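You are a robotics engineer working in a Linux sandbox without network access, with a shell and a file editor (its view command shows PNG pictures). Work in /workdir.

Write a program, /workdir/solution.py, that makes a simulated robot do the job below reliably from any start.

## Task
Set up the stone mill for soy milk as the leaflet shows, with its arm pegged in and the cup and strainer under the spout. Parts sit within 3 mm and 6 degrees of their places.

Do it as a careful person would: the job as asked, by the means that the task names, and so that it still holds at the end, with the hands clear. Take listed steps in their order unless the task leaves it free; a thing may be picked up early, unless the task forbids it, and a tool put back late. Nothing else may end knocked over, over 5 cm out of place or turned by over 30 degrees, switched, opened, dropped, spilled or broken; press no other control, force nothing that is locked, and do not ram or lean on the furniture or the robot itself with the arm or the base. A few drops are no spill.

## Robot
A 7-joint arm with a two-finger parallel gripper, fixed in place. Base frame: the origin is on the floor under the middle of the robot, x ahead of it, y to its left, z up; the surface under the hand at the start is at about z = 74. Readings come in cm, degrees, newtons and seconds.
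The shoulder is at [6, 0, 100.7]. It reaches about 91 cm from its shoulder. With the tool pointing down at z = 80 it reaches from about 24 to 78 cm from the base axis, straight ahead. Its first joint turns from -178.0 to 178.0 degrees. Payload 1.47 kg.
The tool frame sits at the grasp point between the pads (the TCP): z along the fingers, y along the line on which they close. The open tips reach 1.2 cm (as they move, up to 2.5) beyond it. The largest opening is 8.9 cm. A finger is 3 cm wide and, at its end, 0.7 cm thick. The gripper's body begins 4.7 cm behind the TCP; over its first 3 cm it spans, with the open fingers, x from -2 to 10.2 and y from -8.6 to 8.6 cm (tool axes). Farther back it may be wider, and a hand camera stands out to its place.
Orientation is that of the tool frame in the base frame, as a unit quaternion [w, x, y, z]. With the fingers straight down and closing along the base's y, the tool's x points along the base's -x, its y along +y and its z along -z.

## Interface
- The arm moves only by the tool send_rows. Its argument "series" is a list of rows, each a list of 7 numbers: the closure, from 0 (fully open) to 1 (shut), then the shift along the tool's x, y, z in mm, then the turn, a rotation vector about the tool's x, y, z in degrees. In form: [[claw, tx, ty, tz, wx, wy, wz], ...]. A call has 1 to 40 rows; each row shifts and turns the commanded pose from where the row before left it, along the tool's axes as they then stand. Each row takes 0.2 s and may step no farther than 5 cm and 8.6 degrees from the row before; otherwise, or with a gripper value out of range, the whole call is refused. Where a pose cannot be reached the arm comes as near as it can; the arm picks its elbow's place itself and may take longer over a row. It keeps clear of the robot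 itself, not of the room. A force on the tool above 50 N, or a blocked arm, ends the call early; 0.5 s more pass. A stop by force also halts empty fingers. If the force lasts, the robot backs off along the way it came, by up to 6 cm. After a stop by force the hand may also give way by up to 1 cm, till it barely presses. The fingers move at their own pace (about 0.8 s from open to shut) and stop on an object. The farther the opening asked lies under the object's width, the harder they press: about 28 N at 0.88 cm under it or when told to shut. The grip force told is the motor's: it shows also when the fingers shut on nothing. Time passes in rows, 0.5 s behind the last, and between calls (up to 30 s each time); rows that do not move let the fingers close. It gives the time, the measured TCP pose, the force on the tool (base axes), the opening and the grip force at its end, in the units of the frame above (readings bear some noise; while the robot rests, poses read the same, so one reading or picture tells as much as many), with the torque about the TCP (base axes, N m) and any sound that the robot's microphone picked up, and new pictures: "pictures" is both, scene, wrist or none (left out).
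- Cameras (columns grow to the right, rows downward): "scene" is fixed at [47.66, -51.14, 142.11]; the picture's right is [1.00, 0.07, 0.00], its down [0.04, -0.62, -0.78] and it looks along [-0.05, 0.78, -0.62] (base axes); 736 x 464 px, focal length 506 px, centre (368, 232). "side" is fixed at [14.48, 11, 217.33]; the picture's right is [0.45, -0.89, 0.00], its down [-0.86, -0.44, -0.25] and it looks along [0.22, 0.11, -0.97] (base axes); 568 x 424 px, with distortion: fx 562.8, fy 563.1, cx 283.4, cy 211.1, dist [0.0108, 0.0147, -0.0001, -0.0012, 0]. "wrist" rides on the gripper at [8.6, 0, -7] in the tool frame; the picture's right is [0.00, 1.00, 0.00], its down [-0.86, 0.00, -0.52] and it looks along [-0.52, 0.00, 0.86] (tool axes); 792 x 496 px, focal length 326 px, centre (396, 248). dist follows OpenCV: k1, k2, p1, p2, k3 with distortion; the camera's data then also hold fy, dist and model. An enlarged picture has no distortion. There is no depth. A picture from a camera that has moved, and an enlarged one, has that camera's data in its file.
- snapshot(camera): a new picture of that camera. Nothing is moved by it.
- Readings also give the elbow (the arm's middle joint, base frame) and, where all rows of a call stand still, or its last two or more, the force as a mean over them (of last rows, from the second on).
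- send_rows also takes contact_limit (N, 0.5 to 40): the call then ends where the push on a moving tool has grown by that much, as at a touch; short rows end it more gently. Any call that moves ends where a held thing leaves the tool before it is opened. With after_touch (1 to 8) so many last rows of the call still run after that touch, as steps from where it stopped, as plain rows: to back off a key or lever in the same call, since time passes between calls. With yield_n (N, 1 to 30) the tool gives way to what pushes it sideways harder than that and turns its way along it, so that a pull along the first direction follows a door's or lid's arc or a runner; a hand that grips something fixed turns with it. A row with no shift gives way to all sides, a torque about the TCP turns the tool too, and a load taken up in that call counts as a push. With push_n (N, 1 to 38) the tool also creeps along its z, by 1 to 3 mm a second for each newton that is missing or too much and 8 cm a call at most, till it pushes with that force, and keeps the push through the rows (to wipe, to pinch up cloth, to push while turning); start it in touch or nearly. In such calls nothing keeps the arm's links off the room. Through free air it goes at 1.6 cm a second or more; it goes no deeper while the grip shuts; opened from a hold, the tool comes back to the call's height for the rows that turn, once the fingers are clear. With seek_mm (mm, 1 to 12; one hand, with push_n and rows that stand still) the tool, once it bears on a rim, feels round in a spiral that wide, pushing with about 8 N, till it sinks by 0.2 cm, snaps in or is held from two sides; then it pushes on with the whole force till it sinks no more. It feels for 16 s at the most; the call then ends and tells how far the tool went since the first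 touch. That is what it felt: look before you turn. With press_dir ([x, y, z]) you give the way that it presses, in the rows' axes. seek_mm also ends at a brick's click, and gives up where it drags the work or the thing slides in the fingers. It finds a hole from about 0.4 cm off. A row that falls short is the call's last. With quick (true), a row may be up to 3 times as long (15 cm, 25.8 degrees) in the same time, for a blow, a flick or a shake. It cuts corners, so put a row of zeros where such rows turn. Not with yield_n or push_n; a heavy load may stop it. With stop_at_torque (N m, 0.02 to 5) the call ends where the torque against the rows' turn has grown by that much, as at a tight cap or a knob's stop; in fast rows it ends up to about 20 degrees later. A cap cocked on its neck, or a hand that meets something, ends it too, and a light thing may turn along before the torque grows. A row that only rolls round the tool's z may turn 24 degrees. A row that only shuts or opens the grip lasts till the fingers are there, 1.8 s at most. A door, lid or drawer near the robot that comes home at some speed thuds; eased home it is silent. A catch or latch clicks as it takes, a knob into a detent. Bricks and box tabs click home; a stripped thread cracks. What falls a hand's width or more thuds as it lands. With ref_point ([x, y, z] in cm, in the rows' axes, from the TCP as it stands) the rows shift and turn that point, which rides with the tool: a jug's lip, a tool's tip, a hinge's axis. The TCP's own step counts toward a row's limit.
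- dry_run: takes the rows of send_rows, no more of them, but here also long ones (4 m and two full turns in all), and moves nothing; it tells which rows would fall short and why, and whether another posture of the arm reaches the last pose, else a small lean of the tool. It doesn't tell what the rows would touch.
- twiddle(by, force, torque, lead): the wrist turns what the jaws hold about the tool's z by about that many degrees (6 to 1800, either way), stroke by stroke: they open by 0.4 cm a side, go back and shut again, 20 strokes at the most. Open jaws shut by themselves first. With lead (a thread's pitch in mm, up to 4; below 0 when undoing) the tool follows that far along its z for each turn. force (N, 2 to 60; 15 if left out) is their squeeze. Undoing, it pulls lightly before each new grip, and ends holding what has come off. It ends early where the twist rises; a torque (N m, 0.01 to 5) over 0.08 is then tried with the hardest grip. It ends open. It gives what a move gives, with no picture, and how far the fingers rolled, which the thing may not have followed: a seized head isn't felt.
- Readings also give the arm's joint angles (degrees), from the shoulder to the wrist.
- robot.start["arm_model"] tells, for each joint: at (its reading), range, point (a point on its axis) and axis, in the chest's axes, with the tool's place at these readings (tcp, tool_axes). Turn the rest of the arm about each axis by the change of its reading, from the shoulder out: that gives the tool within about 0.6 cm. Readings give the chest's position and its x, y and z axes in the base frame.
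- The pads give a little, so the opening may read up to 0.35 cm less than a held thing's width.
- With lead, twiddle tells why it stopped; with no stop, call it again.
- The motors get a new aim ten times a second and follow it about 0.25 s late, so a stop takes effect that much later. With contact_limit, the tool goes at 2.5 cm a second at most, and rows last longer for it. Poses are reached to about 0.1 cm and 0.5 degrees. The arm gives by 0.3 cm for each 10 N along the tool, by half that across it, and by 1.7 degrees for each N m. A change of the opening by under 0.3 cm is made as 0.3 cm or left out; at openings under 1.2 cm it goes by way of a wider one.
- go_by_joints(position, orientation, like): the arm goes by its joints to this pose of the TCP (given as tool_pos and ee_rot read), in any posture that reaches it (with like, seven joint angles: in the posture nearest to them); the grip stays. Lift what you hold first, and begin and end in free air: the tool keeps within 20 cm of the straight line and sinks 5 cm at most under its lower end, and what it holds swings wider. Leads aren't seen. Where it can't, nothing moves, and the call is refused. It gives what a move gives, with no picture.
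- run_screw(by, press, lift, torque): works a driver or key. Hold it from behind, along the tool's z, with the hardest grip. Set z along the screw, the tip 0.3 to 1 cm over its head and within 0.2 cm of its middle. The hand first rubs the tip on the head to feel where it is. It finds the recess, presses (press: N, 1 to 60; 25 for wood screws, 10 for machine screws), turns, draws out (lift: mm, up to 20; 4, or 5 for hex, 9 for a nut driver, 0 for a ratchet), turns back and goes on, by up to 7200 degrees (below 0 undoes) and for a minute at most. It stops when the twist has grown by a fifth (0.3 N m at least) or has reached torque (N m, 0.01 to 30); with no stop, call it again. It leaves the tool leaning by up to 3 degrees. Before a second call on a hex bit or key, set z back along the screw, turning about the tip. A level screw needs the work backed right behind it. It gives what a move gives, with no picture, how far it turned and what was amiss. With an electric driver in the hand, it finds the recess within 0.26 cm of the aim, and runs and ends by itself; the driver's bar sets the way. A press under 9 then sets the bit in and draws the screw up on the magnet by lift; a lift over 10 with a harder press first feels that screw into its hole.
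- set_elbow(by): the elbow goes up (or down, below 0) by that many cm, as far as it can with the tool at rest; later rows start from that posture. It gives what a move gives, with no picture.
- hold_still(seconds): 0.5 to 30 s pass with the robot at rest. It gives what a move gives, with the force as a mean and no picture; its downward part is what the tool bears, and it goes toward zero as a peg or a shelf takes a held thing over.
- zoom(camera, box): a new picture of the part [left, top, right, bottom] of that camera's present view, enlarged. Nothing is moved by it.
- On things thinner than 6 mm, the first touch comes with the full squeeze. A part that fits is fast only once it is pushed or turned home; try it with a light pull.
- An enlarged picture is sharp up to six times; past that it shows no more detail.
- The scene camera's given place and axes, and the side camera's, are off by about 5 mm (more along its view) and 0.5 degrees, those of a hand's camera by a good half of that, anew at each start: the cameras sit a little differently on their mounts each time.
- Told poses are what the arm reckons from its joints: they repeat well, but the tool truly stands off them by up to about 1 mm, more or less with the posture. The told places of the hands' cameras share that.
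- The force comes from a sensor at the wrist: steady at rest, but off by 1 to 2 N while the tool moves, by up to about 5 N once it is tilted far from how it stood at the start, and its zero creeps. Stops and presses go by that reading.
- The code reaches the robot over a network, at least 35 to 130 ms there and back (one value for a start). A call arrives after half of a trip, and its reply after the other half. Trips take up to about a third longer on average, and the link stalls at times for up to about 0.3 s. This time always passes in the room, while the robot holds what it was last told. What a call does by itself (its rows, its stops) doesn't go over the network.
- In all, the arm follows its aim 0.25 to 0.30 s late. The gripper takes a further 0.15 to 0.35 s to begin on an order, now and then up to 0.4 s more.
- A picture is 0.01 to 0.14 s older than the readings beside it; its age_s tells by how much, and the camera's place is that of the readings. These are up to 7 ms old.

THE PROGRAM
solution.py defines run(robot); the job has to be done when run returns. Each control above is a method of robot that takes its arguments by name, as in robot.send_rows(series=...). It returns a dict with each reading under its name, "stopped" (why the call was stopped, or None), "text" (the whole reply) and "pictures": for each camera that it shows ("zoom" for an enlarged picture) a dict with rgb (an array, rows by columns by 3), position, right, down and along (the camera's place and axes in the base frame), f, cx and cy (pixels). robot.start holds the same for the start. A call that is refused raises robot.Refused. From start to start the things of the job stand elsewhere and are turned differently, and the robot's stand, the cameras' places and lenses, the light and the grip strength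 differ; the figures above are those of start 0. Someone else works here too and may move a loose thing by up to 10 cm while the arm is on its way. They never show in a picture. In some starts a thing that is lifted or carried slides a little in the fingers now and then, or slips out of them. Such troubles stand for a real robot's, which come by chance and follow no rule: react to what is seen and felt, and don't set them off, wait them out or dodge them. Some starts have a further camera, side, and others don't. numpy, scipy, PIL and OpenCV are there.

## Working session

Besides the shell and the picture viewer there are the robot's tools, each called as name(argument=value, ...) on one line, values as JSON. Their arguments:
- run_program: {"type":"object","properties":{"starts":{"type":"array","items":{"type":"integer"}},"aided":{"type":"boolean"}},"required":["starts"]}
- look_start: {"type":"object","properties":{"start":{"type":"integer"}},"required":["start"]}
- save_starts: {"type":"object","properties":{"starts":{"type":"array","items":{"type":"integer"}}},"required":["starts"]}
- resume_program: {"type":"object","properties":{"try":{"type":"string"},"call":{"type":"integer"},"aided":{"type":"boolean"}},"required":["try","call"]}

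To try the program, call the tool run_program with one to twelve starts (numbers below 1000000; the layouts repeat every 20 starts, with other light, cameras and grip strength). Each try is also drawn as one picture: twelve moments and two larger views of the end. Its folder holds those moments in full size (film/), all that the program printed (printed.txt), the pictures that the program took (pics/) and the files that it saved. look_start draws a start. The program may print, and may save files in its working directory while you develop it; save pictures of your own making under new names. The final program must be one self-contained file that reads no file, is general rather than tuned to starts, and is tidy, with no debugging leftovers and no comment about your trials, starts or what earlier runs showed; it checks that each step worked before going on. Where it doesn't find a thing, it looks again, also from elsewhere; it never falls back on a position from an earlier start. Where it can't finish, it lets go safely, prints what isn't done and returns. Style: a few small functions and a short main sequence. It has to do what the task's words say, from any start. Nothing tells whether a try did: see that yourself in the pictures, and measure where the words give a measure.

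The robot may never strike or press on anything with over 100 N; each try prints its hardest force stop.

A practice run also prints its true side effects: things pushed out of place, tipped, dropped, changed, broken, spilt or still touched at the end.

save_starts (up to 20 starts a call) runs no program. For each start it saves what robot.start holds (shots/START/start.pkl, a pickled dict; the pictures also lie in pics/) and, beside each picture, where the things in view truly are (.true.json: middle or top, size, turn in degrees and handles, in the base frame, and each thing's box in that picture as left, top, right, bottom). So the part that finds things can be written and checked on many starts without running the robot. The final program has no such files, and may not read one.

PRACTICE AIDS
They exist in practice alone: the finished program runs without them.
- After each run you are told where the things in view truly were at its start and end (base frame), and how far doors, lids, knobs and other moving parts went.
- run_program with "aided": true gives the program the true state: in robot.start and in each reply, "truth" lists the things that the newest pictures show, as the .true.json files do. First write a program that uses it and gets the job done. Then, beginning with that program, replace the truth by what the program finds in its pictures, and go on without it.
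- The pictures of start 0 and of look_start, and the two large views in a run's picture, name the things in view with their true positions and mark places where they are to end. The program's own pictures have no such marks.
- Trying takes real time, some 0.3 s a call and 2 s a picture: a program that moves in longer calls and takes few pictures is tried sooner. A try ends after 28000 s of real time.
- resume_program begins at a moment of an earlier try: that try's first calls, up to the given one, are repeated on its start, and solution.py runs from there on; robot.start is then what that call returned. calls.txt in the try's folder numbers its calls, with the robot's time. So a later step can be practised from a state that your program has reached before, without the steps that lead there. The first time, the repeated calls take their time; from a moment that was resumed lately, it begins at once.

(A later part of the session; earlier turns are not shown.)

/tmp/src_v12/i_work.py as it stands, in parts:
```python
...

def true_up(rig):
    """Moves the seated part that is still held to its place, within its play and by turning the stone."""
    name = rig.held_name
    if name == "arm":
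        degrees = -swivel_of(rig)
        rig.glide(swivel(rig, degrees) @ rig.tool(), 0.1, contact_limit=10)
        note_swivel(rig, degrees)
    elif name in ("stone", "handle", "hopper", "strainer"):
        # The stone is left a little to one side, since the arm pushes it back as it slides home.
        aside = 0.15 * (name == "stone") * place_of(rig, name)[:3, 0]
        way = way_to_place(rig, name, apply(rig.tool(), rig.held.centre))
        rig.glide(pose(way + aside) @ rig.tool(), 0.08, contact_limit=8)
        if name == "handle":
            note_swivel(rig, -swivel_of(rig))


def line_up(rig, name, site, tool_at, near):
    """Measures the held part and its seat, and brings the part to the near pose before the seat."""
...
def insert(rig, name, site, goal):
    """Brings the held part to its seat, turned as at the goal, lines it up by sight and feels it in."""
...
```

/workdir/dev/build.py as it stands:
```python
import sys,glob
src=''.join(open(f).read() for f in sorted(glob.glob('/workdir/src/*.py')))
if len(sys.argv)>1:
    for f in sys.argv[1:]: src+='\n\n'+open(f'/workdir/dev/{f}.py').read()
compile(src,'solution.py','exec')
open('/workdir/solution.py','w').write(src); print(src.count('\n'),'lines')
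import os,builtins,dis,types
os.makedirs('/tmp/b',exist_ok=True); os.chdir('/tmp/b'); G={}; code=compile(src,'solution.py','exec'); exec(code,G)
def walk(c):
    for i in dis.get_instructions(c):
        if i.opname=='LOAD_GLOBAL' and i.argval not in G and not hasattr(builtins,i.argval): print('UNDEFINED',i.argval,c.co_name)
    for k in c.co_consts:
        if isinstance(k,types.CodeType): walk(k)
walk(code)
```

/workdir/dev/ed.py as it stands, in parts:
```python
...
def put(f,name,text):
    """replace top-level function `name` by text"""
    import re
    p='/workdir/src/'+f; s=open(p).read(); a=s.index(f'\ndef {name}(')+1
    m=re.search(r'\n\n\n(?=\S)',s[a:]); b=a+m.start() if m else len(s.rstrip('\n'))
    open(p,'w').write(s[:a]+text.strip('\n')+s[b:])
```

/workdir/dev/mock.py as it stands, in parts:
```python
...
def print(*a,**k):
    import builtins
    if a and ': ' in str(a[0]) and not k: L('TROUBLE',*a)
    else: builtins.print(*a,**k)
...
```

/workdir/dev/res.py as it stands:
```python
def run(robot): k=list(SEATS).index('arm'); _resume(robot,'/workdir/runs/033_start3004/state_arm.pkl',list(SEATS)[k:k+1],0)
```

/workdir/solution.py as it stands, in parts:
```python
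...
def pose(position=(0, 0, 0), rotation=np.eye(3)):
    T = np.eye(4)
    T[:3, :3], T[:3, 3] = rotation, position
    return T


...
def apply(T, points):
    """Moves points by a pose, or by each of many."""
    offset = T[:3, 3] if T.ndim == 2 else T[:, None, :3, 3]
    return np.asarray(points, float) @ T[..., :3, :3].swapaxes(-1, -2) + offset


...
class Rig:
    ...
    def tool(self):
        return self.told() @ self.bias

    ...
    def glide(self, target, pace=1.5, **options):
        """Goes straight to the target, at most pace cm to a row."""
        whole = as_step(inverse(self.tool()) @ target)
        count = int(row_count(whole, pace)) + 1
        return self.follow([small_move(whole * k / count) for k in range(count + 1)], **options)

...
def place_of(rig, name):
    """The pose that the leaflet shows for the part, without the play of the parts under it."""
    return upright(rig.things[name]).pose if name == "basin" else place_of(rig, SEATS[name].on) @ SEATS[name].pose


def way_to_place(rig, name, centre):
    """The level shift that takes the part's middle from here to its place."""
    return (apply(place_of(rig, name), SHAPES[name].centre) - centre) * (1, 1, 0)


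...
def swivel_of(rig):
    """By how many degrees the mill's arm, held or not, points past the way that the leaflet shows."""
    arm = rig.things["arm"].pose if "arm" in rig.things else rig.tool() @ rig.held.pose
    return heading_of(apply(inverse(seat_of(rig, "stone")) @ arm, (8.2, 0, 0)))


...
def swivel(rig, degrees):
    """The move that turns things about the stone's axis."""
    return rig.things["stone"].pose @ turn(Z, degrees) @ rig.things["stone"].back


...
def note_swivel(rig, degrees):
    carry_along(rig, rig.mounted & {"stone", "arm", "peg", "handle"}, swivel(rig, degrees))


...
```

View /workdir/runs/036_start5012/film.png

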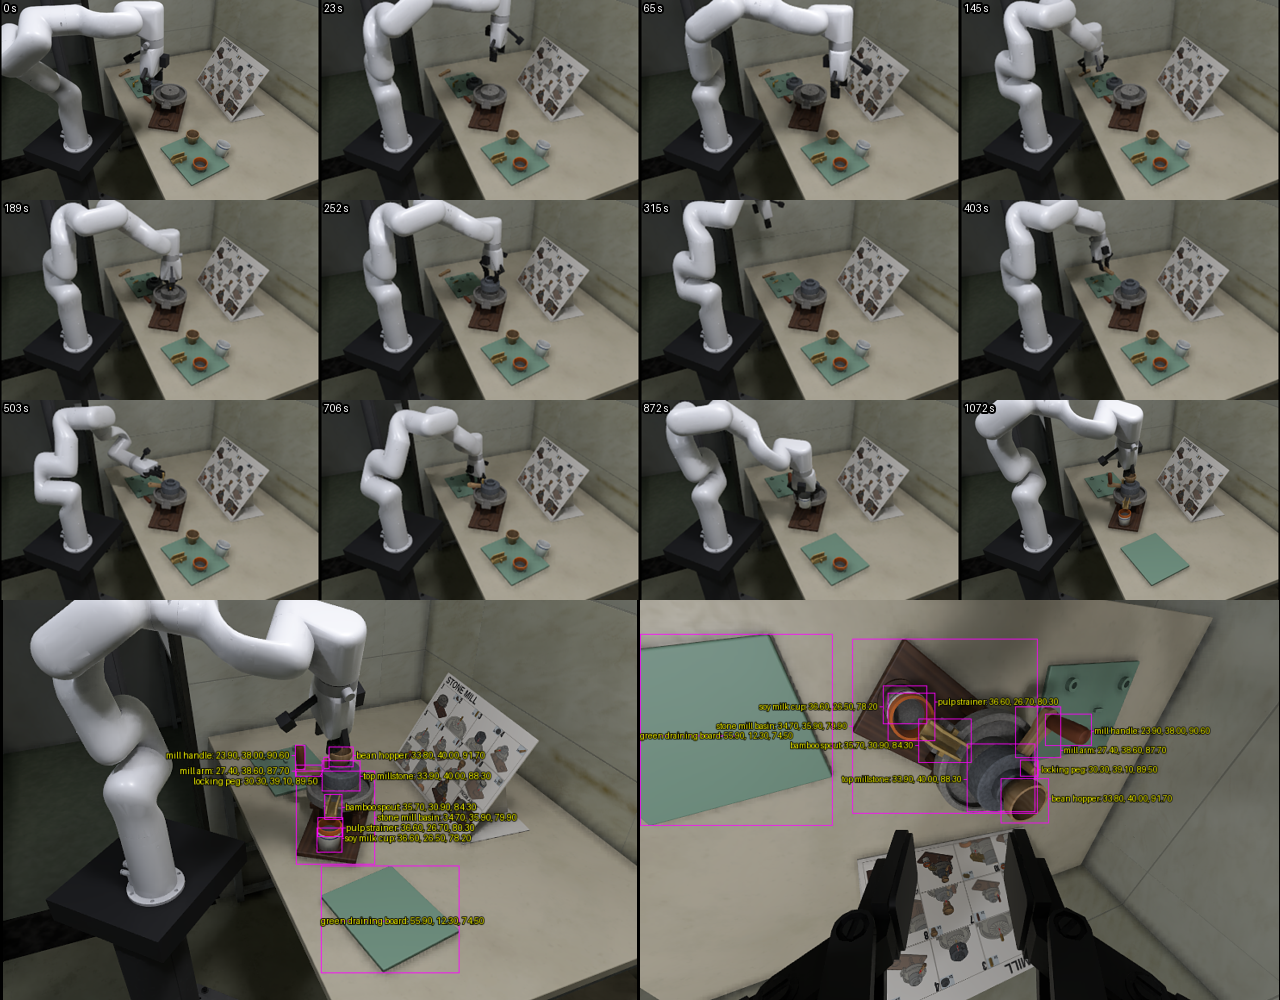

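```bash
cd /workdir && grep -n "#" solution.py | grep -v "\-\-\-\-" | cut -c1-170; echo; grep -n "print(\|open(\|truth\|pickle\|import " solution.py | cut -c1-150; python3 - <<'E'
import ast,re
s=open('/workdir/solution.py').read(); t=ast.parse(s)
names=[]
for n in ast.walk(t):
    if isinstance(n,(ast.FunctionDef,ast.ClassDef)): names.append(n.name)
for n in t.body:
    if isinstance(n,ast.Assign):
        for x in n.targets:
            names+=[y.id for y in ast.walk(x) if isinstance(y,ast.Name)]
print('unused:',[n for n in names if len(re.findall(r'\b'+n+r'\b',s))<2])
print('longest:',sorted(((n.end_lineno-n.lineno+1,n.name) for n in ast.walk(t) if isinstance(n,ast.FunctionDef)),reverse=True)[:6])
E
sed -n 1,160p src/b_models.py
```

```text
290:# Log of red and of blue over green, against the table top: the two means, their spreads and their correlation.
415:# In the leaflet's order: what each part sits on, its pose there, how deep it goes in, how far it may be let fall.
839:        self.low[5] = 0  # The wrist bends one way only, so that it never flips with a load.
922:                # Close work keeps farther from the walls than the ways to it must, so that it can be got to.
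966:        # The camera should look towards the end that goes in first, at the part's origin, rather than stand over it.
967:        # The spout is taken by its ends only to right it.
1442:        # Views from the side don't tell how far the arm has been turned.
1693:        # The stone is left a little to one side, since the arm pushes it back as it slides home.
1727:            # A firm push on the handle would tip the stone, and one on the spout would turn it in the fingers.
1762:        # No grip turns the arm from its edge onto its face, but it sinks there if it is left leaning like this.

7:from collections import Counter, namedtuple
8:from contextlib import suppress
9:from functools import lru_cache
10:from itertools import product
12:import cv2
13:import numpy as np
14:from scipy.ndimage import gaussian_filter1d
15:from scipy.spatial.transform import Rotation
1912:            print(f"Trouble with the {name}: {trouble}.")
1952:        print(f"Stopped: {trouble!r}.")
1954:    print(f"Not seen in place: {', '.join(missing(rig))}." if missing(rig) else "The mill is set up.")
unused: ['run']
longest: [(24, 'drag'), (22, 'insert'), (22, 'find_plate'), (21, 'solve'), (21, 'plan_grasp'), (19, 'slide_in')]


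# ---------------------------------------------------------------- the things of the job

TABLE, TABLE_SIZE, TALLEST, BOWL, OPENING = 74.0, (120, 80), 101.0, 7.7, 8.87
ON_EDGE = turn(X, 90)
MOUNT = shift(8.6, 0, -7) @ turn(Y, -31.2) @ turn(Z, 90)

# Log of red and of blue over green, against the table top: the two means, their spreads and their correlation.
COLOURS = {
    "table": (0, 0, 0.014, 0.021, -0.17),
    "mat": (-0.228, -0.006, 0.022, 0.022, 0.5),
    "rosewood": (0.169, -0.015, 0.043, 0.05, -0.76),
    "granite": (-0.019, 0.07, 0.012, 0.018, -0.17),
    "slate": (-0.07, 0.15, 0.016, 0.022, 0.16),
    "red": (0.361, -0.149, 0.076, 0.053, -0.53),
    "beech": (0.157, -0.191, 0.045, 0.06, -0.7),
    "china": (-0.055, 0.089, 0.033, 0.033, 0.66),
    "bamboo": (0.103, -0.26, 0.036, 0.092, -0.6),
    "mesh": (0.012, 0.071, 0.065, 0.043, -0.8),
    "orange": (0.456, -0.312, 0.108, 0.137, -0.85),
    "brass": (0.157, -0.771, 0.074, 0.152, -0.6),
}


def basin_shape():
    bowl = [(0, 7.7), (8.1, 7.7), (8.5, 8.1), (8.5, 9), (4.7, 9), (4.7, 11.7), (4.6, 11.8), (0.73, 11.8),
            (0.65, 11.72), (0.65, 10.3), (0, 10.3)]
    rim = [(7.4, 9), (8.5, 9), (8.5, 10.3), (8.3, 10.5), (7.6, 10.5), (7.4, 10.3)]
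    ring = [(2.6, 1.6), (3.3, 1.6), (3.3, 2.3), (2.8, 2.3)]
    posts = [block(a, b, side * 1.4, side * 2.14, 9, 10.43, "granite")
             for a, b in ((7.21, 8.54), (9.56, 10.39)) for side in (1, -1)]
    return Shape([Lathe(bowl, "granite"), Lathe(rim, "granite", gap=1.4), Lathe(ring, "rosewood", shift(13.8)),
                  block(7.21, 10.39, -2.14, 2.14, 7.7, 9, "granite"), *posts,
                  block(-8.72, 17.42, -6.97, 6.97, 0, 1.6, "rosewood")], step=0.4)


def stone_shape():
    outline = [(0, 0), (4.5, 0), (4.7, 0.2), (4.7, 3.4), (4.5, 3.6), (2.6, 3.6), (2.6, 5), (2.43, 5.19),
               (2.05, 5.19), (1.9, 5), (1.9, 3.6), (0, 3.6)]
    mouth = [line((4.6, y, 1.39), (4.6, y, 2.78), 0.1) for y in (-0.955, 0.955)]
    for z in 1.39, 2.78:
        rim = circle(4.7, z, 0.1)
        mouth.append(rim[rim[:, 0] > 4.6])
    holes = [circle(0.36, 3.6, 0.08, 3.75), circle(0.445, 3.6, 0.1, -1.4)]
    return Shape([Lathe(outline, "slate")], mouth + holes)


def arm_shape():
    half = [(0, 0.7), (0.3, 0.9), (6, 0.9), (7, 1.3), (9, 1.3), (9.6, 0.7)]
    holes = [circle(r, z, 0.1, x) for x, r in ((1.9, 0.39), (8.2, 0.55)) for z in (-0.655, 0.655)]
    return Shape([Prism([(x, -y) for x, y in half] + half[::-1], -0.655, 0.655, "beech")], holes, 0.15)


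def spout_shape():
    wall = [(-2.75, 0), (3.43, 0), (3.43, 1.04), (2.24, 2.45), (-2.75, 2.45)]
    walls = [Prism(wall, low, low + 0.38, "bamboo", ON_EDGE) for low in (-1.29, 0.91)]
    lugs = [block(-0.39, 0.39, side * 1.29, side * 2.04, 0, 1.7, "bamboo") for side in (1, -1)]
    return Shape(walls + lugs + [block(-2.75, 3.43, -0.91, 0.91, 0, 0.35, "bamboo")], step=0.15)


def rack_shape():
    """The mat that carries three ring holders and two ribs."""
    rings = [Lathe([(hole, 1), (outer, 1), (outer, top), (hole, top)], "mat", shift(x, y))
             for x, y, outer, hole, top in ((-8.57, -5.46, 1.25, 0.65, 2), (5.94, -6.17, 1.2, 0.55, 2.05),
                                            (-8.86, 5.05, 1, 0.35, 2.4))]
    ribs = [block(-4.52, -2.52, y - 0.3, y + 0.3, 1, 1.8, "mat") for y in (-0.5, 4.5)]
    return Shape([block(-11.5, 11.5, -9.5, 9.5, 0, 1, "mat"), *rings, *ribs], step=0.4)


def leaflet_shape():
    plate = [(0, 0), (0.4, 0), (15.6, 26.3), (15.25, 26.5)]
    return Shape([Prism(plate, -21, 21, "granite", turn(Z, 90) @ ON_EDGE)], step=1)


def tip_reach(width):
    """How far the finger tips stand beyond the TCP."""
    return np.sqrt(5.5 ** 2 - (width / 2 - 0.9) ** 2) - 2.99


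@lru_cache(None)
def hand_shape(width):
    half, tip = width / 2, tip_reach(width)
    link = [(1.3, -7.6), (1.3, -10), (5.2, -10), (half + 4.3, tip - 8.4), (half + 4.3, tip - 6.2),
            (half + 1.3, tip - 3.6), (half + 0.2, tip - 4), (half + 0.2, tip - 5)]
    body = [(-3.9, -18), (3.9, -18), (3.9, -11), (2.3, -4.7), (-2.3, -4.7), (-3.9, -11)]
    solids = [Prism(body, -5.2, 5.2, frame=ON_EDGE), block(-5.7, -3.3, -1.7, 1.7, -12.2, -8.2)]
    for side in 1, -1:
        solids += [block(-1.6, 1.6, side * half, side * (half + 0.7), tip - 4, tip),
                   block(-0.75, 0.75, side * (half + 0.7), side * (half + 1.2), tip - 4, tip - 0.8),
                   Prism(link, -1.4, 1.4, frame=turn(Z, 90 * side) @ ON_EDGE)]
    return Shape(solids, step=0.8)


@lru_cache(None)
def hand_points(width):
    """Points on the ends of the fingers, and on the rest of the hand with its camera."""
    shape = hand_shape(width)
    fine = np.vstack([moved(solid.frame, solid.creases(0.35)) for solid, _ in shape.solids])[:, :3]
    camera = np.vstack([block(8.1, 10.5, -1.2, 1.2, -9.6, -7).creases(1.2), line((3.6, 0, -12), (9, 0, -8.4), 1)])
    coarse = np.vstack([shape.creases, shape.skin[::3], camera])[:, :3]
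    ends = tip_reach(width) - 3.5
    return np.vstack([fine[fine[:, 2] > ends], coarse[coarse[:, 2] > ends]]), coarse[coarse[:, 2] <= ends]


def turned_shape(outline, colour, step, marks=()):
    return Shape([Lathe(outline, colour)], marks, step)


SHAPES = {
    "rack": rack_shape(),
    "mat": Shape([block(-11.5, 11.5, -9.5, 9.5, 0, 1, "mat")], step=0.4),
    "leaflet": leaflet_shape(),
    "basin": basin_shape(),
    "stone": stone_shape(),
    "arm": arm_shape(),
    "spout": spout_shape(),
    "pivot": turned_shape([(0, 0), (0.45, 0), (0.6, 0.15), (0.6, 2.65), (0.45, 2.8), (0, 2.8)], "brass", 0.1),
    "peg": turned_shape([(0, 0), (0.16, 0), (0.3, 0.3), (0.3, 2), (0.62, 2), (0.62, 4.3), (0.45, 4.5), (0, 4.5)],
                        "bamboo", 0.1),
    "handle": turned_shape([(0, 0), (0.33, 0), (0.49, 0.18), (0.49, 1.3), (0.92, 1.3), (1.1, 4.2), (1.1, 6.6),
                            (0.9, 7.1), (0.5, 7.295), (0, 7.3)], "red", 0.12),
    "hopper": turned_shape([(1.4, 0), (1.6, 0), (1.83, 0.18), (1.83, 1.9), (2.9, 3.67), (2.9, 4.93), (2.54, 4.93),
                            (2.54, 3.9), (2.43, 3.53), (1.5, 2.05), (1.4, 1.7)], "beech", 0.2),
    "cup": turned_shape([(0, 0), (2.35, 0), (2.49, 0.15), (2.9, 5.1), (2.82, 5.2), (2.67, 5.2), (2.2, 0.4), (0, 0.4)],
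                        "china", 0.2, [circle(2.83, 4.19, 0.2), circle(2.86, 4.58, 0.2)]),
    "strainer": Shape([Lathe([(2.1, 1.72), (2.47, 1.75), (2.9, 2.2), (2.9, 3.4), (2.55, 3.4)], "orange"),
                       Lathe([(0, 0), (1.95, 0), (2.34, 1.75), (2.1, 1.72), (1.85, 0.18), (0, 0.18)], "mesh")],
                      step=0.2),
}

PEG_HOLE = Shape([Lathe([(0, 3.59), (0.36, 3.59), (0.36, 3.6), (0, 3.6)], frame=shift(3.75))], step=0.08)

# In the leaflet's order: what each part sits on, its pose there, how deep it goes in, how far it may be let fall.
Seat = namedtuple("Seat", "on pose depth fall")
SEATS = {
    "pivot": Seat("basin", shift(z=10.25), 1.55, 0.7),
    "stone": Seat("basin", shift(z=11.8) @ turn(Z, -90), 1.3, 0),
    "arm": Seat("stone", shift(1.85, 0, 2.085), 2.85, 0),
    "peg": Seat("stone", shift(3.75, 0, 1.6), 2, 0.5),
    "handle": Seat("arm", shift(8.2, 0, -0.645), 1.3, 0),
    "hopper": Seat("stone", shift(z=3.55), 1.55, 0),
    "cup": Seat("basin", shift(13.8, 0, 1.6), 0.7, 0),
    "strainer": Seat("cup", shift(z=2.98), 2.2, 0),
    "spout": Seat("basin", shift(9.05, 0, 9.1), 1.33, 0.3),
}
HOMES = {"rack": ("pivot", "stone", "arm", "peg", "handle"), "mat": ("hopper", "cup", "strainer", "spout")}
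COVERS = {"pivot": "stone", "stone": "arm", "cup": "strainer"}
PINS = "pivot", "peg", "handle"
ROUND = *PINS, "hopper", "cup", "strainer"
SPINS = np.array([turn(Z, degrees) for degrees in range(0, 360, 15)])
SYMMETRIES = dict.fromkeys(SEATS, SPINS) | {
    "pivot": np.vstack([SPINS, SPINS @ shift(z=2.8) @ turn(X, 180)]),
    "arm": np.array([np.eye(4), turn(X, 180)]), "stone": SPINS[:1], "spout": SPINS[:1]}grep: warning: stray \ before -
grep: warning: stray \ before -
grep: warning: stray \ before -
```

```bash
cd /workdir && ls runs/036_start5012/pics | grep png | tail -30 | tr '\n' ' '; echo; grep -v "zoom\|hold_still" runs/036_start5012/calls.txt | tail -5; ls runs/036_start5012/film; cat dev/res.sh
```

```text
469_zoom.png 480_zoom.png 484_zoom.png 488_zoom.png 492_zoom.png 496_zoom.png 508_zoom.png 510_zoom.png 513_zoom.png 523_zoom.png 528_zoom.png 531_zoom.png 536_zoom.png 541_zoom.png 550_zoom.png 552_zoom.png 555_zoom.png 565_zoom.png 574_zoom.png 577_zoom.png 581_zoom.png 587_zoom.png 596_zoom.png 599_zoom.png 602_zoom.png 614_zoom.png 620_zoom.png 623_zoom.png 627_zoom.png 632_zoom.png 
577 1062.0 s go_by_joints
578 1063.9 s go_by_joints
581 1067.5 s go_by_joints
582 1069.2 s go_by_joints
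583 1070.9 s go_by_joints
00_0s.png
01_23s.png
02_65s.png
03_145s.png
04_189s.png
05_252s.png
06_315s.png
07_403s.png
08_503s.png
09_706s.png
10_872s.png
11_1072s.png
#!/bin/bash
# usage: res.sh rundir first_part [n parts]  -> builds a resume solution and prints the call number
cd /workdir
echo "def run(robot): k=list(SEATS).index('$2'); _resume(robot,'/workdir/runs/$1/state_$2.pkl',list(SEATS)[k:k+${3:-9}],${4:-0})" > dev/res.py
python3 dev/build.py trace res
python3 -c "import pickle;print('call',pickle.load(open('/workdir/runs/$1/state_$2.pkl','rb'))['call'])"
```

```bash
cd /workdir && python3 - <<'E'
import sys; sys.path.insert(0,'dev')
from ed import *
put('i_work.py','true_up','''
def true_up(rig):
    """Moves the seated part that is still held to its place, within its play and by turning the stone."""
    name = rig.held_name
    if name == "arm":
        degrees = -swivel_of(rig)
        rig.glide(swivel(rig, degrees) @ rig.tool(), 0.1, contact_limit=10)
        note_swivel(rig, degrees)
    elif name in ("stone", "handle", "hopper", "strainer"):
        goal = pose(way_to_place(rig, name, apply(rig.tool(), rig.held.centre))) @ rig.tool()
        # The stone is left a little to one side, since the arm pushes it back as it slides home.
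        # The handle is rocked through the arm's play, so that the stone doesn't lag behind it.
        for x, y in {"stone": [(0.15, 0)], "handle": [(0, 0.3), (0, -0.3), (0, 0)]}.get(name, [(0, 0)]):
            rig.glide(pose(place_of(rig, name)[:3, :3] @ (x, y, 0)) @ goal, 0.08, contact_limit=8)
        if name == "handle":
            note_swivel(rig, -swivel_of(rig))
''')
E
python3 dev/build.py && awk 'length>120' solution.py; diff dev/solution_v12_clean.txt solution.py; time timeout 400 python3 dev/mock.py 3 2>&1 | tail -5 | cut -c1-250; python3 dev/build.py
```

```text
1955 lines
1692a1693
>         goal = pose(way_to_place(rig, name, apply(rig.tool(), rig.held.centre))) @ rig.tool()
1694,1696c1695,1697
<         aside = 0.15 * (name == "stone") * place_of(rig, name)[:3, 0]
<         way = way_to_place(rig, name, apply(rig.tool(), rig.held.centre))
<         rig.glide(pose(way + aside) @ rig.tool(), 0.08, contact_limit=8)
---
>         # The handle is rocked through the arm's play, so that the stone doesn't lag behind it.
>         for x, y in {"stone": [(0.15, 0)], "handle": [(0, 0.3), (0, -0.3), (0, 0)]}.get(name, [(0, 0)]):
>             rig.glide(pose(place_of(rig, name)[:3, :3] @ (x, y, 0)) @ goal, 0.08, contact_limit=8)
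3 | 56s 260 calls
1955 lines
real	0m58.874s
user	0m55.798s
sys	0m0.505s
```

run_program(starts=[6000,6002,6004,6005,6010,6011,6016,6018,6012,6017,6006,6009])

```text
start 6000: the program ran to its end; ended at 1191 s after 640 calls; force stops 0; side effects: none; picture: runs/037_start6000/film.png
truly, at the start (base frame, cm): stone mill basin middle [48.8, 34.7, 79.9], turned 77.0 degrees; brass pivot middle [15.5, 47.3, 76.4], turned 47.0 degrees; top millstone middle [23.1, 52.4, 77.5], turned -125.0 degrees; mill arm middle [15.3, 56.1, 76.5], turned -125.0 degrees; locking peg middle [26.6, 45.4, 76.2], turned 72.0 degrees; mill handle middle [19.9, 44.6, 78.6], turned -15.0 degrees; bean hopper middle [63.5, 16.9, 77.4], turned 120.0 degrees; soy milk cup middle [69.0, 3.3, 77.6], turned 62.0 degrees; pulp strainer middle [65.4, -6.7, 76.2], turned -173.0 degrees; bamboo spout middle [55.3, 13.3, 76.2], turned 80.0 degrees; green draining board middle [17.0, 52.4, 75.2], turned -35.0 degrees
truly, at the end (base frame, cm): stone mill basin middle [48.8, 34.7, 79.9], turned 77.0 degrees; brass pivot middle [47.7, 30.5, 85.6], turned 32.0 degrees; top millstone middle [47.7, 30.5, 88.3], turned -12.0 degrees; mill arm middle [54.1, 29.0, 87.7], turned -12.0 degrees; locking peg middle [51.3, 29.7, 89.5], turned 31.0 degrees; mill handle middle [57.6, 28.2, 90.6], turned -57.0 degrees; bean hopper middle [47.8, 30.5, 91.7], turned 138.0 degrees; soy milk cup middle [50.8, 43.9, 78.2], turned 124.0 degrees; pulp strainer middle [50.8, 43.9, 80.3], turned -163.0 degrees; bamboo spout middle [49.9, 39.8, 84.3], turned 77.0 degrees; green draining board middle [17.0, 52.4, 75.2], turned -35.0 degrees; stone mill leaflet middle [67.7, 55.9, 87.3],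 turned -44.0 degrees
Trouble with the pivot: it has slipped out.
Trouble with the spout: it has slipped out.
The mill is set up.

start 6002: the program ran to its end; ended at 1501 s after 771 calls; force stops 0; side effects: none; picture: runs/037_start6002/film.png
truly, at the start (base frame, cm): stone mill basin middle [44.7, 32.1, 79.9], turned 63.0 degrees; brass pivot middle [28.1, 63.5, 74.6], turned 50.0 degrees; top millstone middle [30.3, 49.9, 77.5], turned -141.0 degrees; mill arm middle [17.7, 47.2, 75.7], turned -103.0 degrees; locking peg middle [19.1, 63.0, 76.2], turned -8.0 degrees; mill handle middle [31.8, 61.8, 75.4], turned 130.0 degrees; bean hopper middle [59.2, 18.0, 77.4], turned 84.0 degrees; soy milk cup middle [75.1, 10.4, 77.6], turned -83.0 degrees; pulp strainer middle [61.6, 1.5, 76.7], turned 59.0 degrees; bamboo spout middle [55.7, 9.4, 76.2], turned -6.0 degrees; green draining board middle [24.4, 51.6, 75.2], turned -51.0 degrees; green draining board middle [66.3, 8.8, 74.5], turned -41.0 degrees
truly, at the end (base frame, cm): stone mill basin middle [44.7, 32.1, 79.9], turned 63.0 degrees; brass pivot middle [42.7, 28.2, 85.6], turned -132.0 degrees; top millstone middle [42.6, 28.2, 88.3], turned -28.0 degrees; mill arm middle [48.5, 25.1, 87.7], turned -27.0 degrees; locking peg middle [46.0, 26.5, 89.5], turned -19.0 degrees; mill handle middle [51.6, 23.5, 90.6], turned 94.0 degrees; bean hopper middle [42.7, 28.2, 91.7], turned 91.0 degrees; soy milk cup middle [49.0, 40.4, 78.2], turned -80.0 degrees; pulp strainer middle [49.0, 40.5, 80.3], turned 108.0 degrees; bamboo spout middle [47.0, 36.5, 84.3], turned 63.0 degrees; green draining board middle [66.3, 8.8, 74.5], turned -41.0 degrees
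Trouble with the arm: it has slipped out.
Trouble with the arm: it has slipped out.
Trouble with the arm: it has moved.
Trouble with the hopper: it has slipped out.
The mill is set up.

start 6004: the program ran to its end; ended at 887 s after 497 calls; force stops 0; side effects: none; picture: runs/037_start6004/film.png
truly, at the start (base frame, cm): stone mill basin middle [54.6, 4.5, 79.9], turned -101.0 degrees; brass pivot middle [40.8, 47.7, 76.4], turned -24.0 degrees; top millstone middle [53.1, 30.7, 77.5], turned -96.0 degrees; mill arm middle [39.6, 38.9, 76.3], turned -107.0 degrees; locking peg middle [35.1, 31.0, 75.6], turned -169.0 degrees; mill handle middle [43.5, 27.6, 78.6], turned 119.0 degrees; bean hopper middle [50.5, -19.7, 77.4], turned -49.0 degrees; soy milk cup middle [52.7, -32.0, 77.6], turned -40.0 degrees; pulp strainer middle [38.5, -34.3, 76.7], turned -159.0 degrees; bamboo spout middle [35.3, -19.0, 76.2], turned 52.0 degrees; green draining board middle [44.3, -25.5, 74.5], turned -85.0 degrees; stone mill leaflet middle [82.6, 9.3, 87.3], turned -90.0 degrees
truly, at the end (base frame, cm): stone mill basin middle [54.6, 4.5, 79.9], turned -101.0 degrees; brass pivot middle [55.5, 8.8, 85.6], turned -71.0 degrees; top millstone middle [55.4, 8.8, 88.3], turned 169.0 degrees; mill arm middle [48.9, 10.1, 87.7], turned 169.0 degrees; locking peg middle [51.7, 9.5, 89.5], turned 64.0 degrees; mill handle middle [45.5, 10.7, 90.6], turned 93.0 degrees; bean hopper middle [55.4, 8.7, 91.7], turned -15.0 degrees; soy milk cup middle [52.8, -4.7, 78.2], turned -96.0 degrees; pulp strainer middle [52.8, -4.6, 80.3], turned 100.0 degrees; bamboo spout middle [53.6, -0.4, 84.3], turned -101.0 degrees; stone mill leaflet middle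 [82.6, 9.3, 87.3], turned -90.0 degrees; green draining board middle [42.0, 36.9, 75.2], turned -77.0 degrees
Trouble with the cup: it has moved.
The mill is set up.

start 6005: the program ran to its end; ended at 1168 s after 613 calls; force stops 0; side effects: none; picture: runs/037_start6005/film.png
truly, at the start (base frame, cm): stone mill basin middle [52.2, -7.3, 79.9], turned 3.0 degrees; brass pivot middle [44.4, 18.0, 76.4], turned -50.0 degrees; top millstone middle [54.3, 13.5, 77.3], turned -24.0 degrees; mill arm middle [46.6, 29.2, 76.1], turned -134.0 degrees; locking peg middle [35.2, 30.9, 74.6], turned -25.0 degrees; mill handle middle [43.1, 13.4, 78.6], turned 139.0 degrees; bean hopper middle [55.3, -35.5, 76.3], turned -103.0 degrees; soy milk cup middle [51.4, -49.7, 77.6], turned 103.0 degrees; pulp strainer middle [33.5, -44.4, 76.3], turned 113.0 degrees; bamboo spout middle [37.2, -31.8, 76.2], turned 127.0 degrees; green draining board middle [44.6, 21.6, 75.2], turned -101.0 degrees
truly, at the end (base frame, cm): stone mill basin middle [52.2, -7.3, 79.9], turned 3.0 degrees; brass pivot middle [47.8, -7.5, 85.6], turned -71.0 degrees; top millstone middle [47.9, -7.5, 88.3], turned -87.0 degrees; mill arm middle [48.1, -14.1, 87.7], turned -88.0 degrees; locking peg middle [48.0, -11.3, 89.5], turned -118.0 degrees; mill handle middle [48.2, -17.5, 90.6], turned 97.0 degrees; bean hopper middle [47.9, -7.6, 91.7], turned 139.0 degrees; soy milk cup middle [61.6, -6.8, 78.2], turned 151.0 degrees; pulp strainer middle [61.6, -6.7, 80.3], turned -178.0 degrees; bamboo spout middle [57.2, -7.0, 84.3], turned 3.0 degrees; stone mill leaflet middle [81.0, -4.3, 87.3], turned -98.0 degrees; green draining board middle [44.6, 21.6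, 75.2], turned -101.0 degrees
Trouble with the arm: it has slipped out.
Trouble with the hopper: it has slipped out.
The mill is set up.

start 6010: the program ran to its end; ended at 1162 s after 625 calls; force stops 0; side effects: none; picture: runs/037_start6010/film.png
truly, at the start (base frame, cm): stone mill basin middle [49.6, 48.3, 79.9], turned 28.0 degrees; brass pivot middle [13.2, 57.0, 76.4], turned -84.0 degrees; top millstone middle [30.8, 63.9, 77.5], turned -134.0 degrees; mill arm middle [15.7, 60.9, 76.2], turned -31.0 degrees; locking peg middle [20.1, 74.9, 75.6], turned -30.0 degrees; mill handle middle [29.2, 74.1, 75.1], turned -36.0 degrees; bean hopper middle [56.1, 28.6, 76.4], turned -27.0 degrees; soy milk cup middle [68.6, 20.4, 77.6], turned 124.0 degrees; pulp strainer middle [67.5, 10.2, 76.7], turned -37.0 degrees; bamboo spout middle [59.7, 13.1, 76.2], turned 21.0 degrees; green draining board middle [20.8, 62.3, 75.2], turned -39.0 degrees
truly, at the end (base frame, cm): stone mill basin middle [49.6, 48.3, 79.9], turned 28.0 degrees; brass pivot middle [45.8, 46.3, 85.6], turned -122.0 degrees; top millstone middle [45.7, 46.4, 88.3], turned -62.0 degrees; mill arm middle [48.9, 40.4, 87.7], turned -62.0 degrees; locking peg middle [47.5, 43.0, 89.5], turned -138.0 degrees; mill handle middle [50.6, 37.3, 90.6], turned 88.0 degrees; bean hopper middle [45.7, 46.3, 91.7], turned -172.0 degrees; soy milk cup middle [58.0, 52.8, 78.2], turned 106.0 degrees; pulp strainer middle [57.9, 52.7, 80.3], turned -116.0 degrees; bamboo spout middle [54.0, 50.6, 84.3], turned 28.0 degrees; green draining board middle [66.0, 17.3, 74.5], turned -37.0 degrees
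Trouble with the handle: it has slipped out.
Trouble with the cup: it has moved.
The mill is set up.

start 6011: the program ran to its end; ended at 823 s after 453 calls; force stops 0; side effects: none; picture: runs/037_start6011/film.png
truly, at the start (base frame, cm): stone mill basin middle [40.9, 35.2, 79.9], turned -115.0 degrees; brass pivot middle [12.1, 57.1, 76.4], turned 58.0 degrees; top millstone middle [28.8, 50.8, 77.5], turned 146.0 degrees; mill arm middle [20.7, 60.3, 76.1], turned 5.0 degrees; locking peg middle [5.6, 54.6, 75.6], turned 123.0 degrees; mill handle middle [19.6, 40.2, 78.6], turned -129.0 degrees; bean hopper middle [57.0, 19.4, 77.4], turned -106.0 degrees; soy milk cup middle [64.5, 5.3, 77.6], turned -47.0 degrees; pulp strainer middle [58.6, -1.0, 76.7], turned 83.0 degrees; bamboo spout middle [51.2, 12.5, 76.2], turned -48.0 degrees; green draining board middle [18.6, 52.8, 75.2], turned -53.0 degrees
truly, at the end (base frame, cm): stone mill basin middle [40.9, 35.2, 79.9], turned -115.0 degrees; brass pivot middle [42.8, 39.1, 85.6], turned 11.0 degrees; top millstone middle [42.8, 39.2, 88.3], turned 154.0 degrees; mill arm middle [36.8, 42.1, 87.7], turned 154.0 degrees; locking peg middle [39.5, 40.8, 89.5], turned 80.0 degrees; mill handle middle [33.6, 43.6, 90.6], turned -137.0 degrees; bean hopper middle [42.8, 39.1, 91.7], turned -72.0 degrees; soy milk cup middle [36.9, 26.7, 78.2], turned -102.0 degrees; pulp strainer middle [36.9, 26.7, 80.3], turned -32.0 degrees; bamboo spout middle [38.8, 30.6, 84.3], turned -115.0 degrees; green draining board middle [18.6, 52.8, 75.2], turned -53.0 degrees
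The mill is set up.

start 6016: the program ran to its end; ended at 938 s after 541 calls; force stops 0; side effects: none; picture: runs/037_start6016/film.png
truly, at the start (base frame, cm): stone mill basin middle [52.9, 37.8, 79.9], turned -54.0 degrees; brass pivot middle [28.7, 45.9, 76.4], turned -178.0 degrees; top millstone middle [36.4, 53.6, 77.5], turned 28.0 degrees; mill arm middle [19.1, 47.3, 75.7], turned 138.0 degrees; locking peg middle [17.8, 58.3, 75.6], turned 79.0 degrees; mill handle middle [27.3, 61.4, 78.6], turned -80.0 degrees; bean hopper middle [69.3, 21.1, 77.4], turned -3.0 degrees; soy milk cup middle [77.8, 12.2, 77.6], turned -31.0 degrees; pulp strainer middle [70.1, 2.2, 76.7], turned -48.0 degrees; bamboo spout middle [60.1, 9.1, 76.2], turned -100.0 degrees; green draining board middle [25.6, 52.9, 75.2], turned -37.0 degrees
truly, at the end (base frame, cm): stone mill basin middle [52.9, 37.8, 79.9], turned -54.0 degrees; brass pivot middle [50.3, 41.3, 85.6], turned 156.0 degrees; top millstone middle [50.3, 41.3, 88.3], turned -144.0 degrees; mill arm middle [45.0, 37.4, 87.7], turned -143.0 degrees; locking peg middle [47.4, 39.1, 89.5], turned -174.0 degrees; mill handle middle [42.3, 35.3, 90.6], turned -115.0 degrees; bean hopper middle [50.3, 41.3, 91.7], turned 20.0 degrees; soy milk cup middle [58.4, 30.1, 78.2], turned 81.0 degrees; pulp strainer middle [58.4, 30.2, 80.3], turned -72.0 degrees; bamboo spout middle [55.9, 33.7, 84.3], turned -54.0 degrees; green draining board middle [25.6, 52.9, 75.2], turned -37.0 degrees
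Trouble with the stone: it has slipped out.
The mill is set up.

start 6018: the program ran to its end; ended at 871 s after 470 calls; force stops 0; side effects: none; picture: runs/037_start6018/film.png
truly, at the start (base frame, cm): stone mill basin middle [44.8, 36.3, 79.9], turned -153.0 degrees; brass pivot middle [12.3, 58.1, 76.4], turned 138.0 degrees; top millstone middle [28.6, 56.3, 77.5], turned -51.0 degrees; mill arm middle [21.8, 72.0, 74.7], turned -36.0 degrees; locking peg middle [15.4, 52.5, 75.6], turned -130.0 degrees; mill handle middle [31.4, 48.2, 75.1], turned -116.0 degrees; bean hopper middle [58.1, 20.5, 77.4], turned -21.0 degrees; soy milk cup middle [69.9, 9.0, 77.6], turned 32.0 degrees; pulp strainer middle [59.0, 3.9, 76.7], turned 168.0 degrees; bamboo spout middle [50.8, 16.9, 76.2], turned 121.0 degrees; green draining board middle [18.2, 56.4, 75.2], turned -41.0 degrees
truly, at the end (base frame, cm): stone mill basin middle [44.8, 36.3, 79.9], turned -153.0 degrees; brass pivot middle [48.7, 38.2, 85.6], turned 105.0 degrees; top millstone middle [48.8, 38.2, 88.3], turned 116.0 degrees; mill arm middle [45.8, 44.2, 87.7], turned 117.0 degrees; locking peg middle [47.1, 41.5, 89.5], turned 56.0 degrees; mill handle middle [44.2, 47.2, 90.6], turned -136.0 degrees; bean hopper middle [48.7, 38.2, 91.7], turned 6.0 degrees; soy milk cup middle [36.5, 32.1, 78.2], turned 103.0 degrees; pulp strainer middle [36.4, 32.1, 80.3], turned -61.0 degrees; bamboo spout middle [40.4, 34.0, 84.3], turned -153.0 degrees; green draining board middle [18.2, 56.4, 75.2], turned -41.0 degrees
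The mill is set up.

start 6012: the program ran to its end; ended at 932 s after 510 calls; force stops 0; side effects: none; picture: runs/037_start6012/film.png
truly, at the start (base frame, cm): stone mill basin middle [34.7, 35.9, 79.9], turned -79.0 degrees; brass pivot middle [7.3, 50.2, 76.4], turned -72.0 degrees; top millstone middle [17.9, 55.8, 77.5], turned -132.0 degrees; mill arm middle [-6.3, 63.5, 74.7], turned 77.0 degrees; locking peg middle [5.9, 54.9, 75.6], turned 164.0 degrees; mill handle middle [19.9, 42.1, 75.1], turned 56.0 degrees; bean hopper middle [52.6, 19.9, 77.4], turned -46.0 degrees; soy milk cup middle [65.9, 18.9, 77.2], turned 18.0 degrees; pulp strainer middle [60.1, 6.8, 76.7], turned -14.0 degrees; bamboo spout middle [50.9, 7.5, 76.2], turned -133.0 degrees; green draining board middle [11.8, 56.5, 75.2], turned -42.0 degrees
truly, at the end (base frame, cm): stone mill basin middle [34.7, 35.9, 79.9], turned -79.0 degrees; brass pivot middle [33.8, 40.1, 85.6], turned -109.0 degrees; top millstone middle [33.9, 40.2, 88.3], turned -169.0 degrees; mill arm middle [27.4, 38.9, 87.7], turned -169.0 degrees; locking peg middle [30.2, 39.5, 89.5], turned 100.0 degrees; mill handle middle [24.0, 38.3, 90.6], turned 132.0 degrees; bean hopper middle [33.9, 40.2, 91.7], turned -5.0 degrees; soy milk cup middle [36.6, 26.5, 78.2], turned 97.0 degrees; pulp strainer middle [36.5, 26.5, 80.3], turned 26.0 degrees; bamboo spout middle [35.7, 30.8, 84.3], turned -79.0 degrees; green draining board middle [11.8, 56.5, 75.2], turned -42.0 degrees
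The mill is set up.

start 6017: the program ran to its end; ended at 976 s after 526 calls; force stops 0; side effects: none; picture: runs/037_start6017/film.png
truly, at the start (base frame, cm): stone mill basin middle [52.8, 39.6, 79.9], turned -104.0 degrees; brass pivot middle [19.9, 59.5, 76.4], turned -133.0 degrees; top millstone middle [29.6, 60.9, 77.5], turned -135.0 degrees; mill arm middle [21.2, 66.8, 76.2], turned 45.0 degrees; locking peg middle [14.9, 60.7, 75.6], turned 0.0 degrees; mill handle middle [24.5, 49.6, 78.6], turned 125.0 degrees; bean hopper middle [72.1, 19.8, 77.4], turned -16.0 degrees; soy milk cup middle [82.1, 17.5, 77.2], turned -146.0 degrees; pulp strainer middle [65.5, 7.4, 76.7], turned 32.0 degrees; bamboo spout middle [60.6, 17.4, 76.2], turned -47.0 degrees; green draining board middle [23.6, 61.9, 75.2], turned -45.0 degrees
truly, at the end (base frame, cm): stone mill basin middle [52.8, 39.6, 79.9], turned -104.0 degrees; brass pivot middle [53.8, 43.9, 85.6], turned -165.0 degrees; top millstone middle [53.8, 43.8, 88.3], turned 166.0 degrees; mill arm middle [47.4, 45.5, 87.7], turned 166.0 degrees; locking peg middle [50.2, 44.7, 89.5], turned 62.0 degrees; mill handle middle [44.0, 46.4, 90.6], turned 96.0 degrees; bean hopper middle [53.8, 43.9, 91.7], turned 15.0 degrees; soy milk cup middle [50.6, 30.5, 78.2], turned -68.0 degrees; pulp strainer middle [50.5, 30.5, 80.3], turned -42.0 degrees; bamboo spout middle [51.6, 34.7, 84.3], turned -104.0 degrees; green draining board middle [68.2, 16.3, 74.5], turned -47.0 degrees
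Trouble with the spout: it has moved.
The mill is set up.

start 6006: the program ran to its end; ended at 838 s after 470 calls; force stops 0; side effects: none; picture: runs/037_start6006/film.png
truly, at the start (base frame, cm): stone mill basin middle [42.8, 38.9, 79.9], turned -148.0 degrees; brass pivot middle [10.4, 56.4, 76.4], turned 20.0 degrees; top millstone middle [19.8, 57.4, 77.5], turned -132.0 degrees; mill arm middle [8.6, 64.5, 75.7], turned -155.0 degrees; locking peg middle [23.5, 51.2, 76.2], turned -158.0 degrees; mill handle middle [-2.7, 64.5, 75.1], turned -139.0 degrees; bean hopper middle [54.8, 23.7, 77.4], turned 109.0 degrees; soy milk cup middle [61.8, 11.3, 77.6], turned -112.0 degrees; pulp strainer middle [52.4, 4.4, 76.7], turned -20.0 degrees; bamboo spout middle [44.4, 13.0, 76.2], turned 77.0 degrees; green draining board middle [13.7, 58.1, 75.2], turned -42.0 degrees
truly, at the end (base frame, cm): stone mill basin middle [42.8, 38.9, 79.9], turned -148.0 degrees; brass pivot middle [46.4, 41.2, 85.6], turned -27.0 degrees; top millstone middle [46.4, 41.2, 88.3], turned 123.0 degrees; mill arm middle [42.8, 46.8, 87.7], turned 123.0 degrees; locking peg middle [44.4, 44.4, 89.5], turned 132.0 degrees; mill handle middle [41.0, 49.7, 90.6], turned 91.0 degrees; bean hopper middle [46.4, 41.1, 91.7], turned 127.0 degrees; soy milk cup middle [34.9, 33.8, 78.2], turned 101.0 degrees; pulp strainer middle [34.8, 33.9, 80.3], turned -47.0 degrees; bamboo spout middle [38.6, 36.2, 84.3], turned -148.0 degrees; green draining board middle [13.7, 58.1, 75.2], turned -42.0 degrees
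The mill is set up.

start 6009: the program ran to its end; ended at 1330 s after 704 calls; force stops 0; side effects: none; picture: runs/037_start6009/film.png
truly, at the start (base frame, cm): stone mill basin middle [53.0, 37.9, 79.9], turned 27.0 degrees; brass pivot middle [8.3, 53.6, 75.4], turned 28.0 degrees; top millstone middle [29.2, 42.9, 77.5], turned -70.0 degrees; mill arm middle [15.8, 47.4, 75.7], turned -6.0 degrees; locking peg middle [18.7, 63.2, 75.6], turned -33.0 degrees; mill handle middle [22.8, 61.1, 78.6], turned -33.0 degrees; bean hopper middle [62.7, 21.4, 77.4], turned 57.0 degrees; soy milk cup middle [73.2, 13.4, 77.6], turned 116.0 degrees; pulp strainer middle [62.1, 5.5, 76.7], turned 28.0 degrees; bamboo spout middle [71.3, 0.0, 75.9], turned -134.0 degrees; green draining board middle [65.9, 12.1, 74.5], turned -47.0 degrees
truly, at the end (base frame, cm): stone mill basin middle [53.0, 37.9, 79.9], turned 27.0 degrees; brass pivot middle [49.2, 36.0, 85.6], turned -20.0 degrees; top millstone middle [49.2, 36.0, 88.3], turned -63.0 degrees; mill arm middle [52.2, 30.1, 87.7], turned -64.0 degrees; locking peg middle [50.9, 32.7, 89.5], turned -169.0 degrees; mill handle middle [53.7, 26.9, 90.6], turned -64.0 degrees; bean hopper middle [49.2, 35.9, 91.7], turned 23.0 degrees; soy milk cup middle [61.3, 42.3, 78.2], turned 113.0 degrees; pulp strainer middle [61.4, 42.3, 80.3], turned 56.0 degrees; bamboo spout middle [57.5, 40.2, 84.3], turned 27.0 degrees; green draining board middle [65.9, 12.1, 74.5], turned -47.0 degrees
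Trouble with the hopper: it has moved.
Trouble with the spout: it has slipped out.
Trouble with the spout: it has slipped out.
Trouble with the spout: it has slipped out.
The mill is set up.
```

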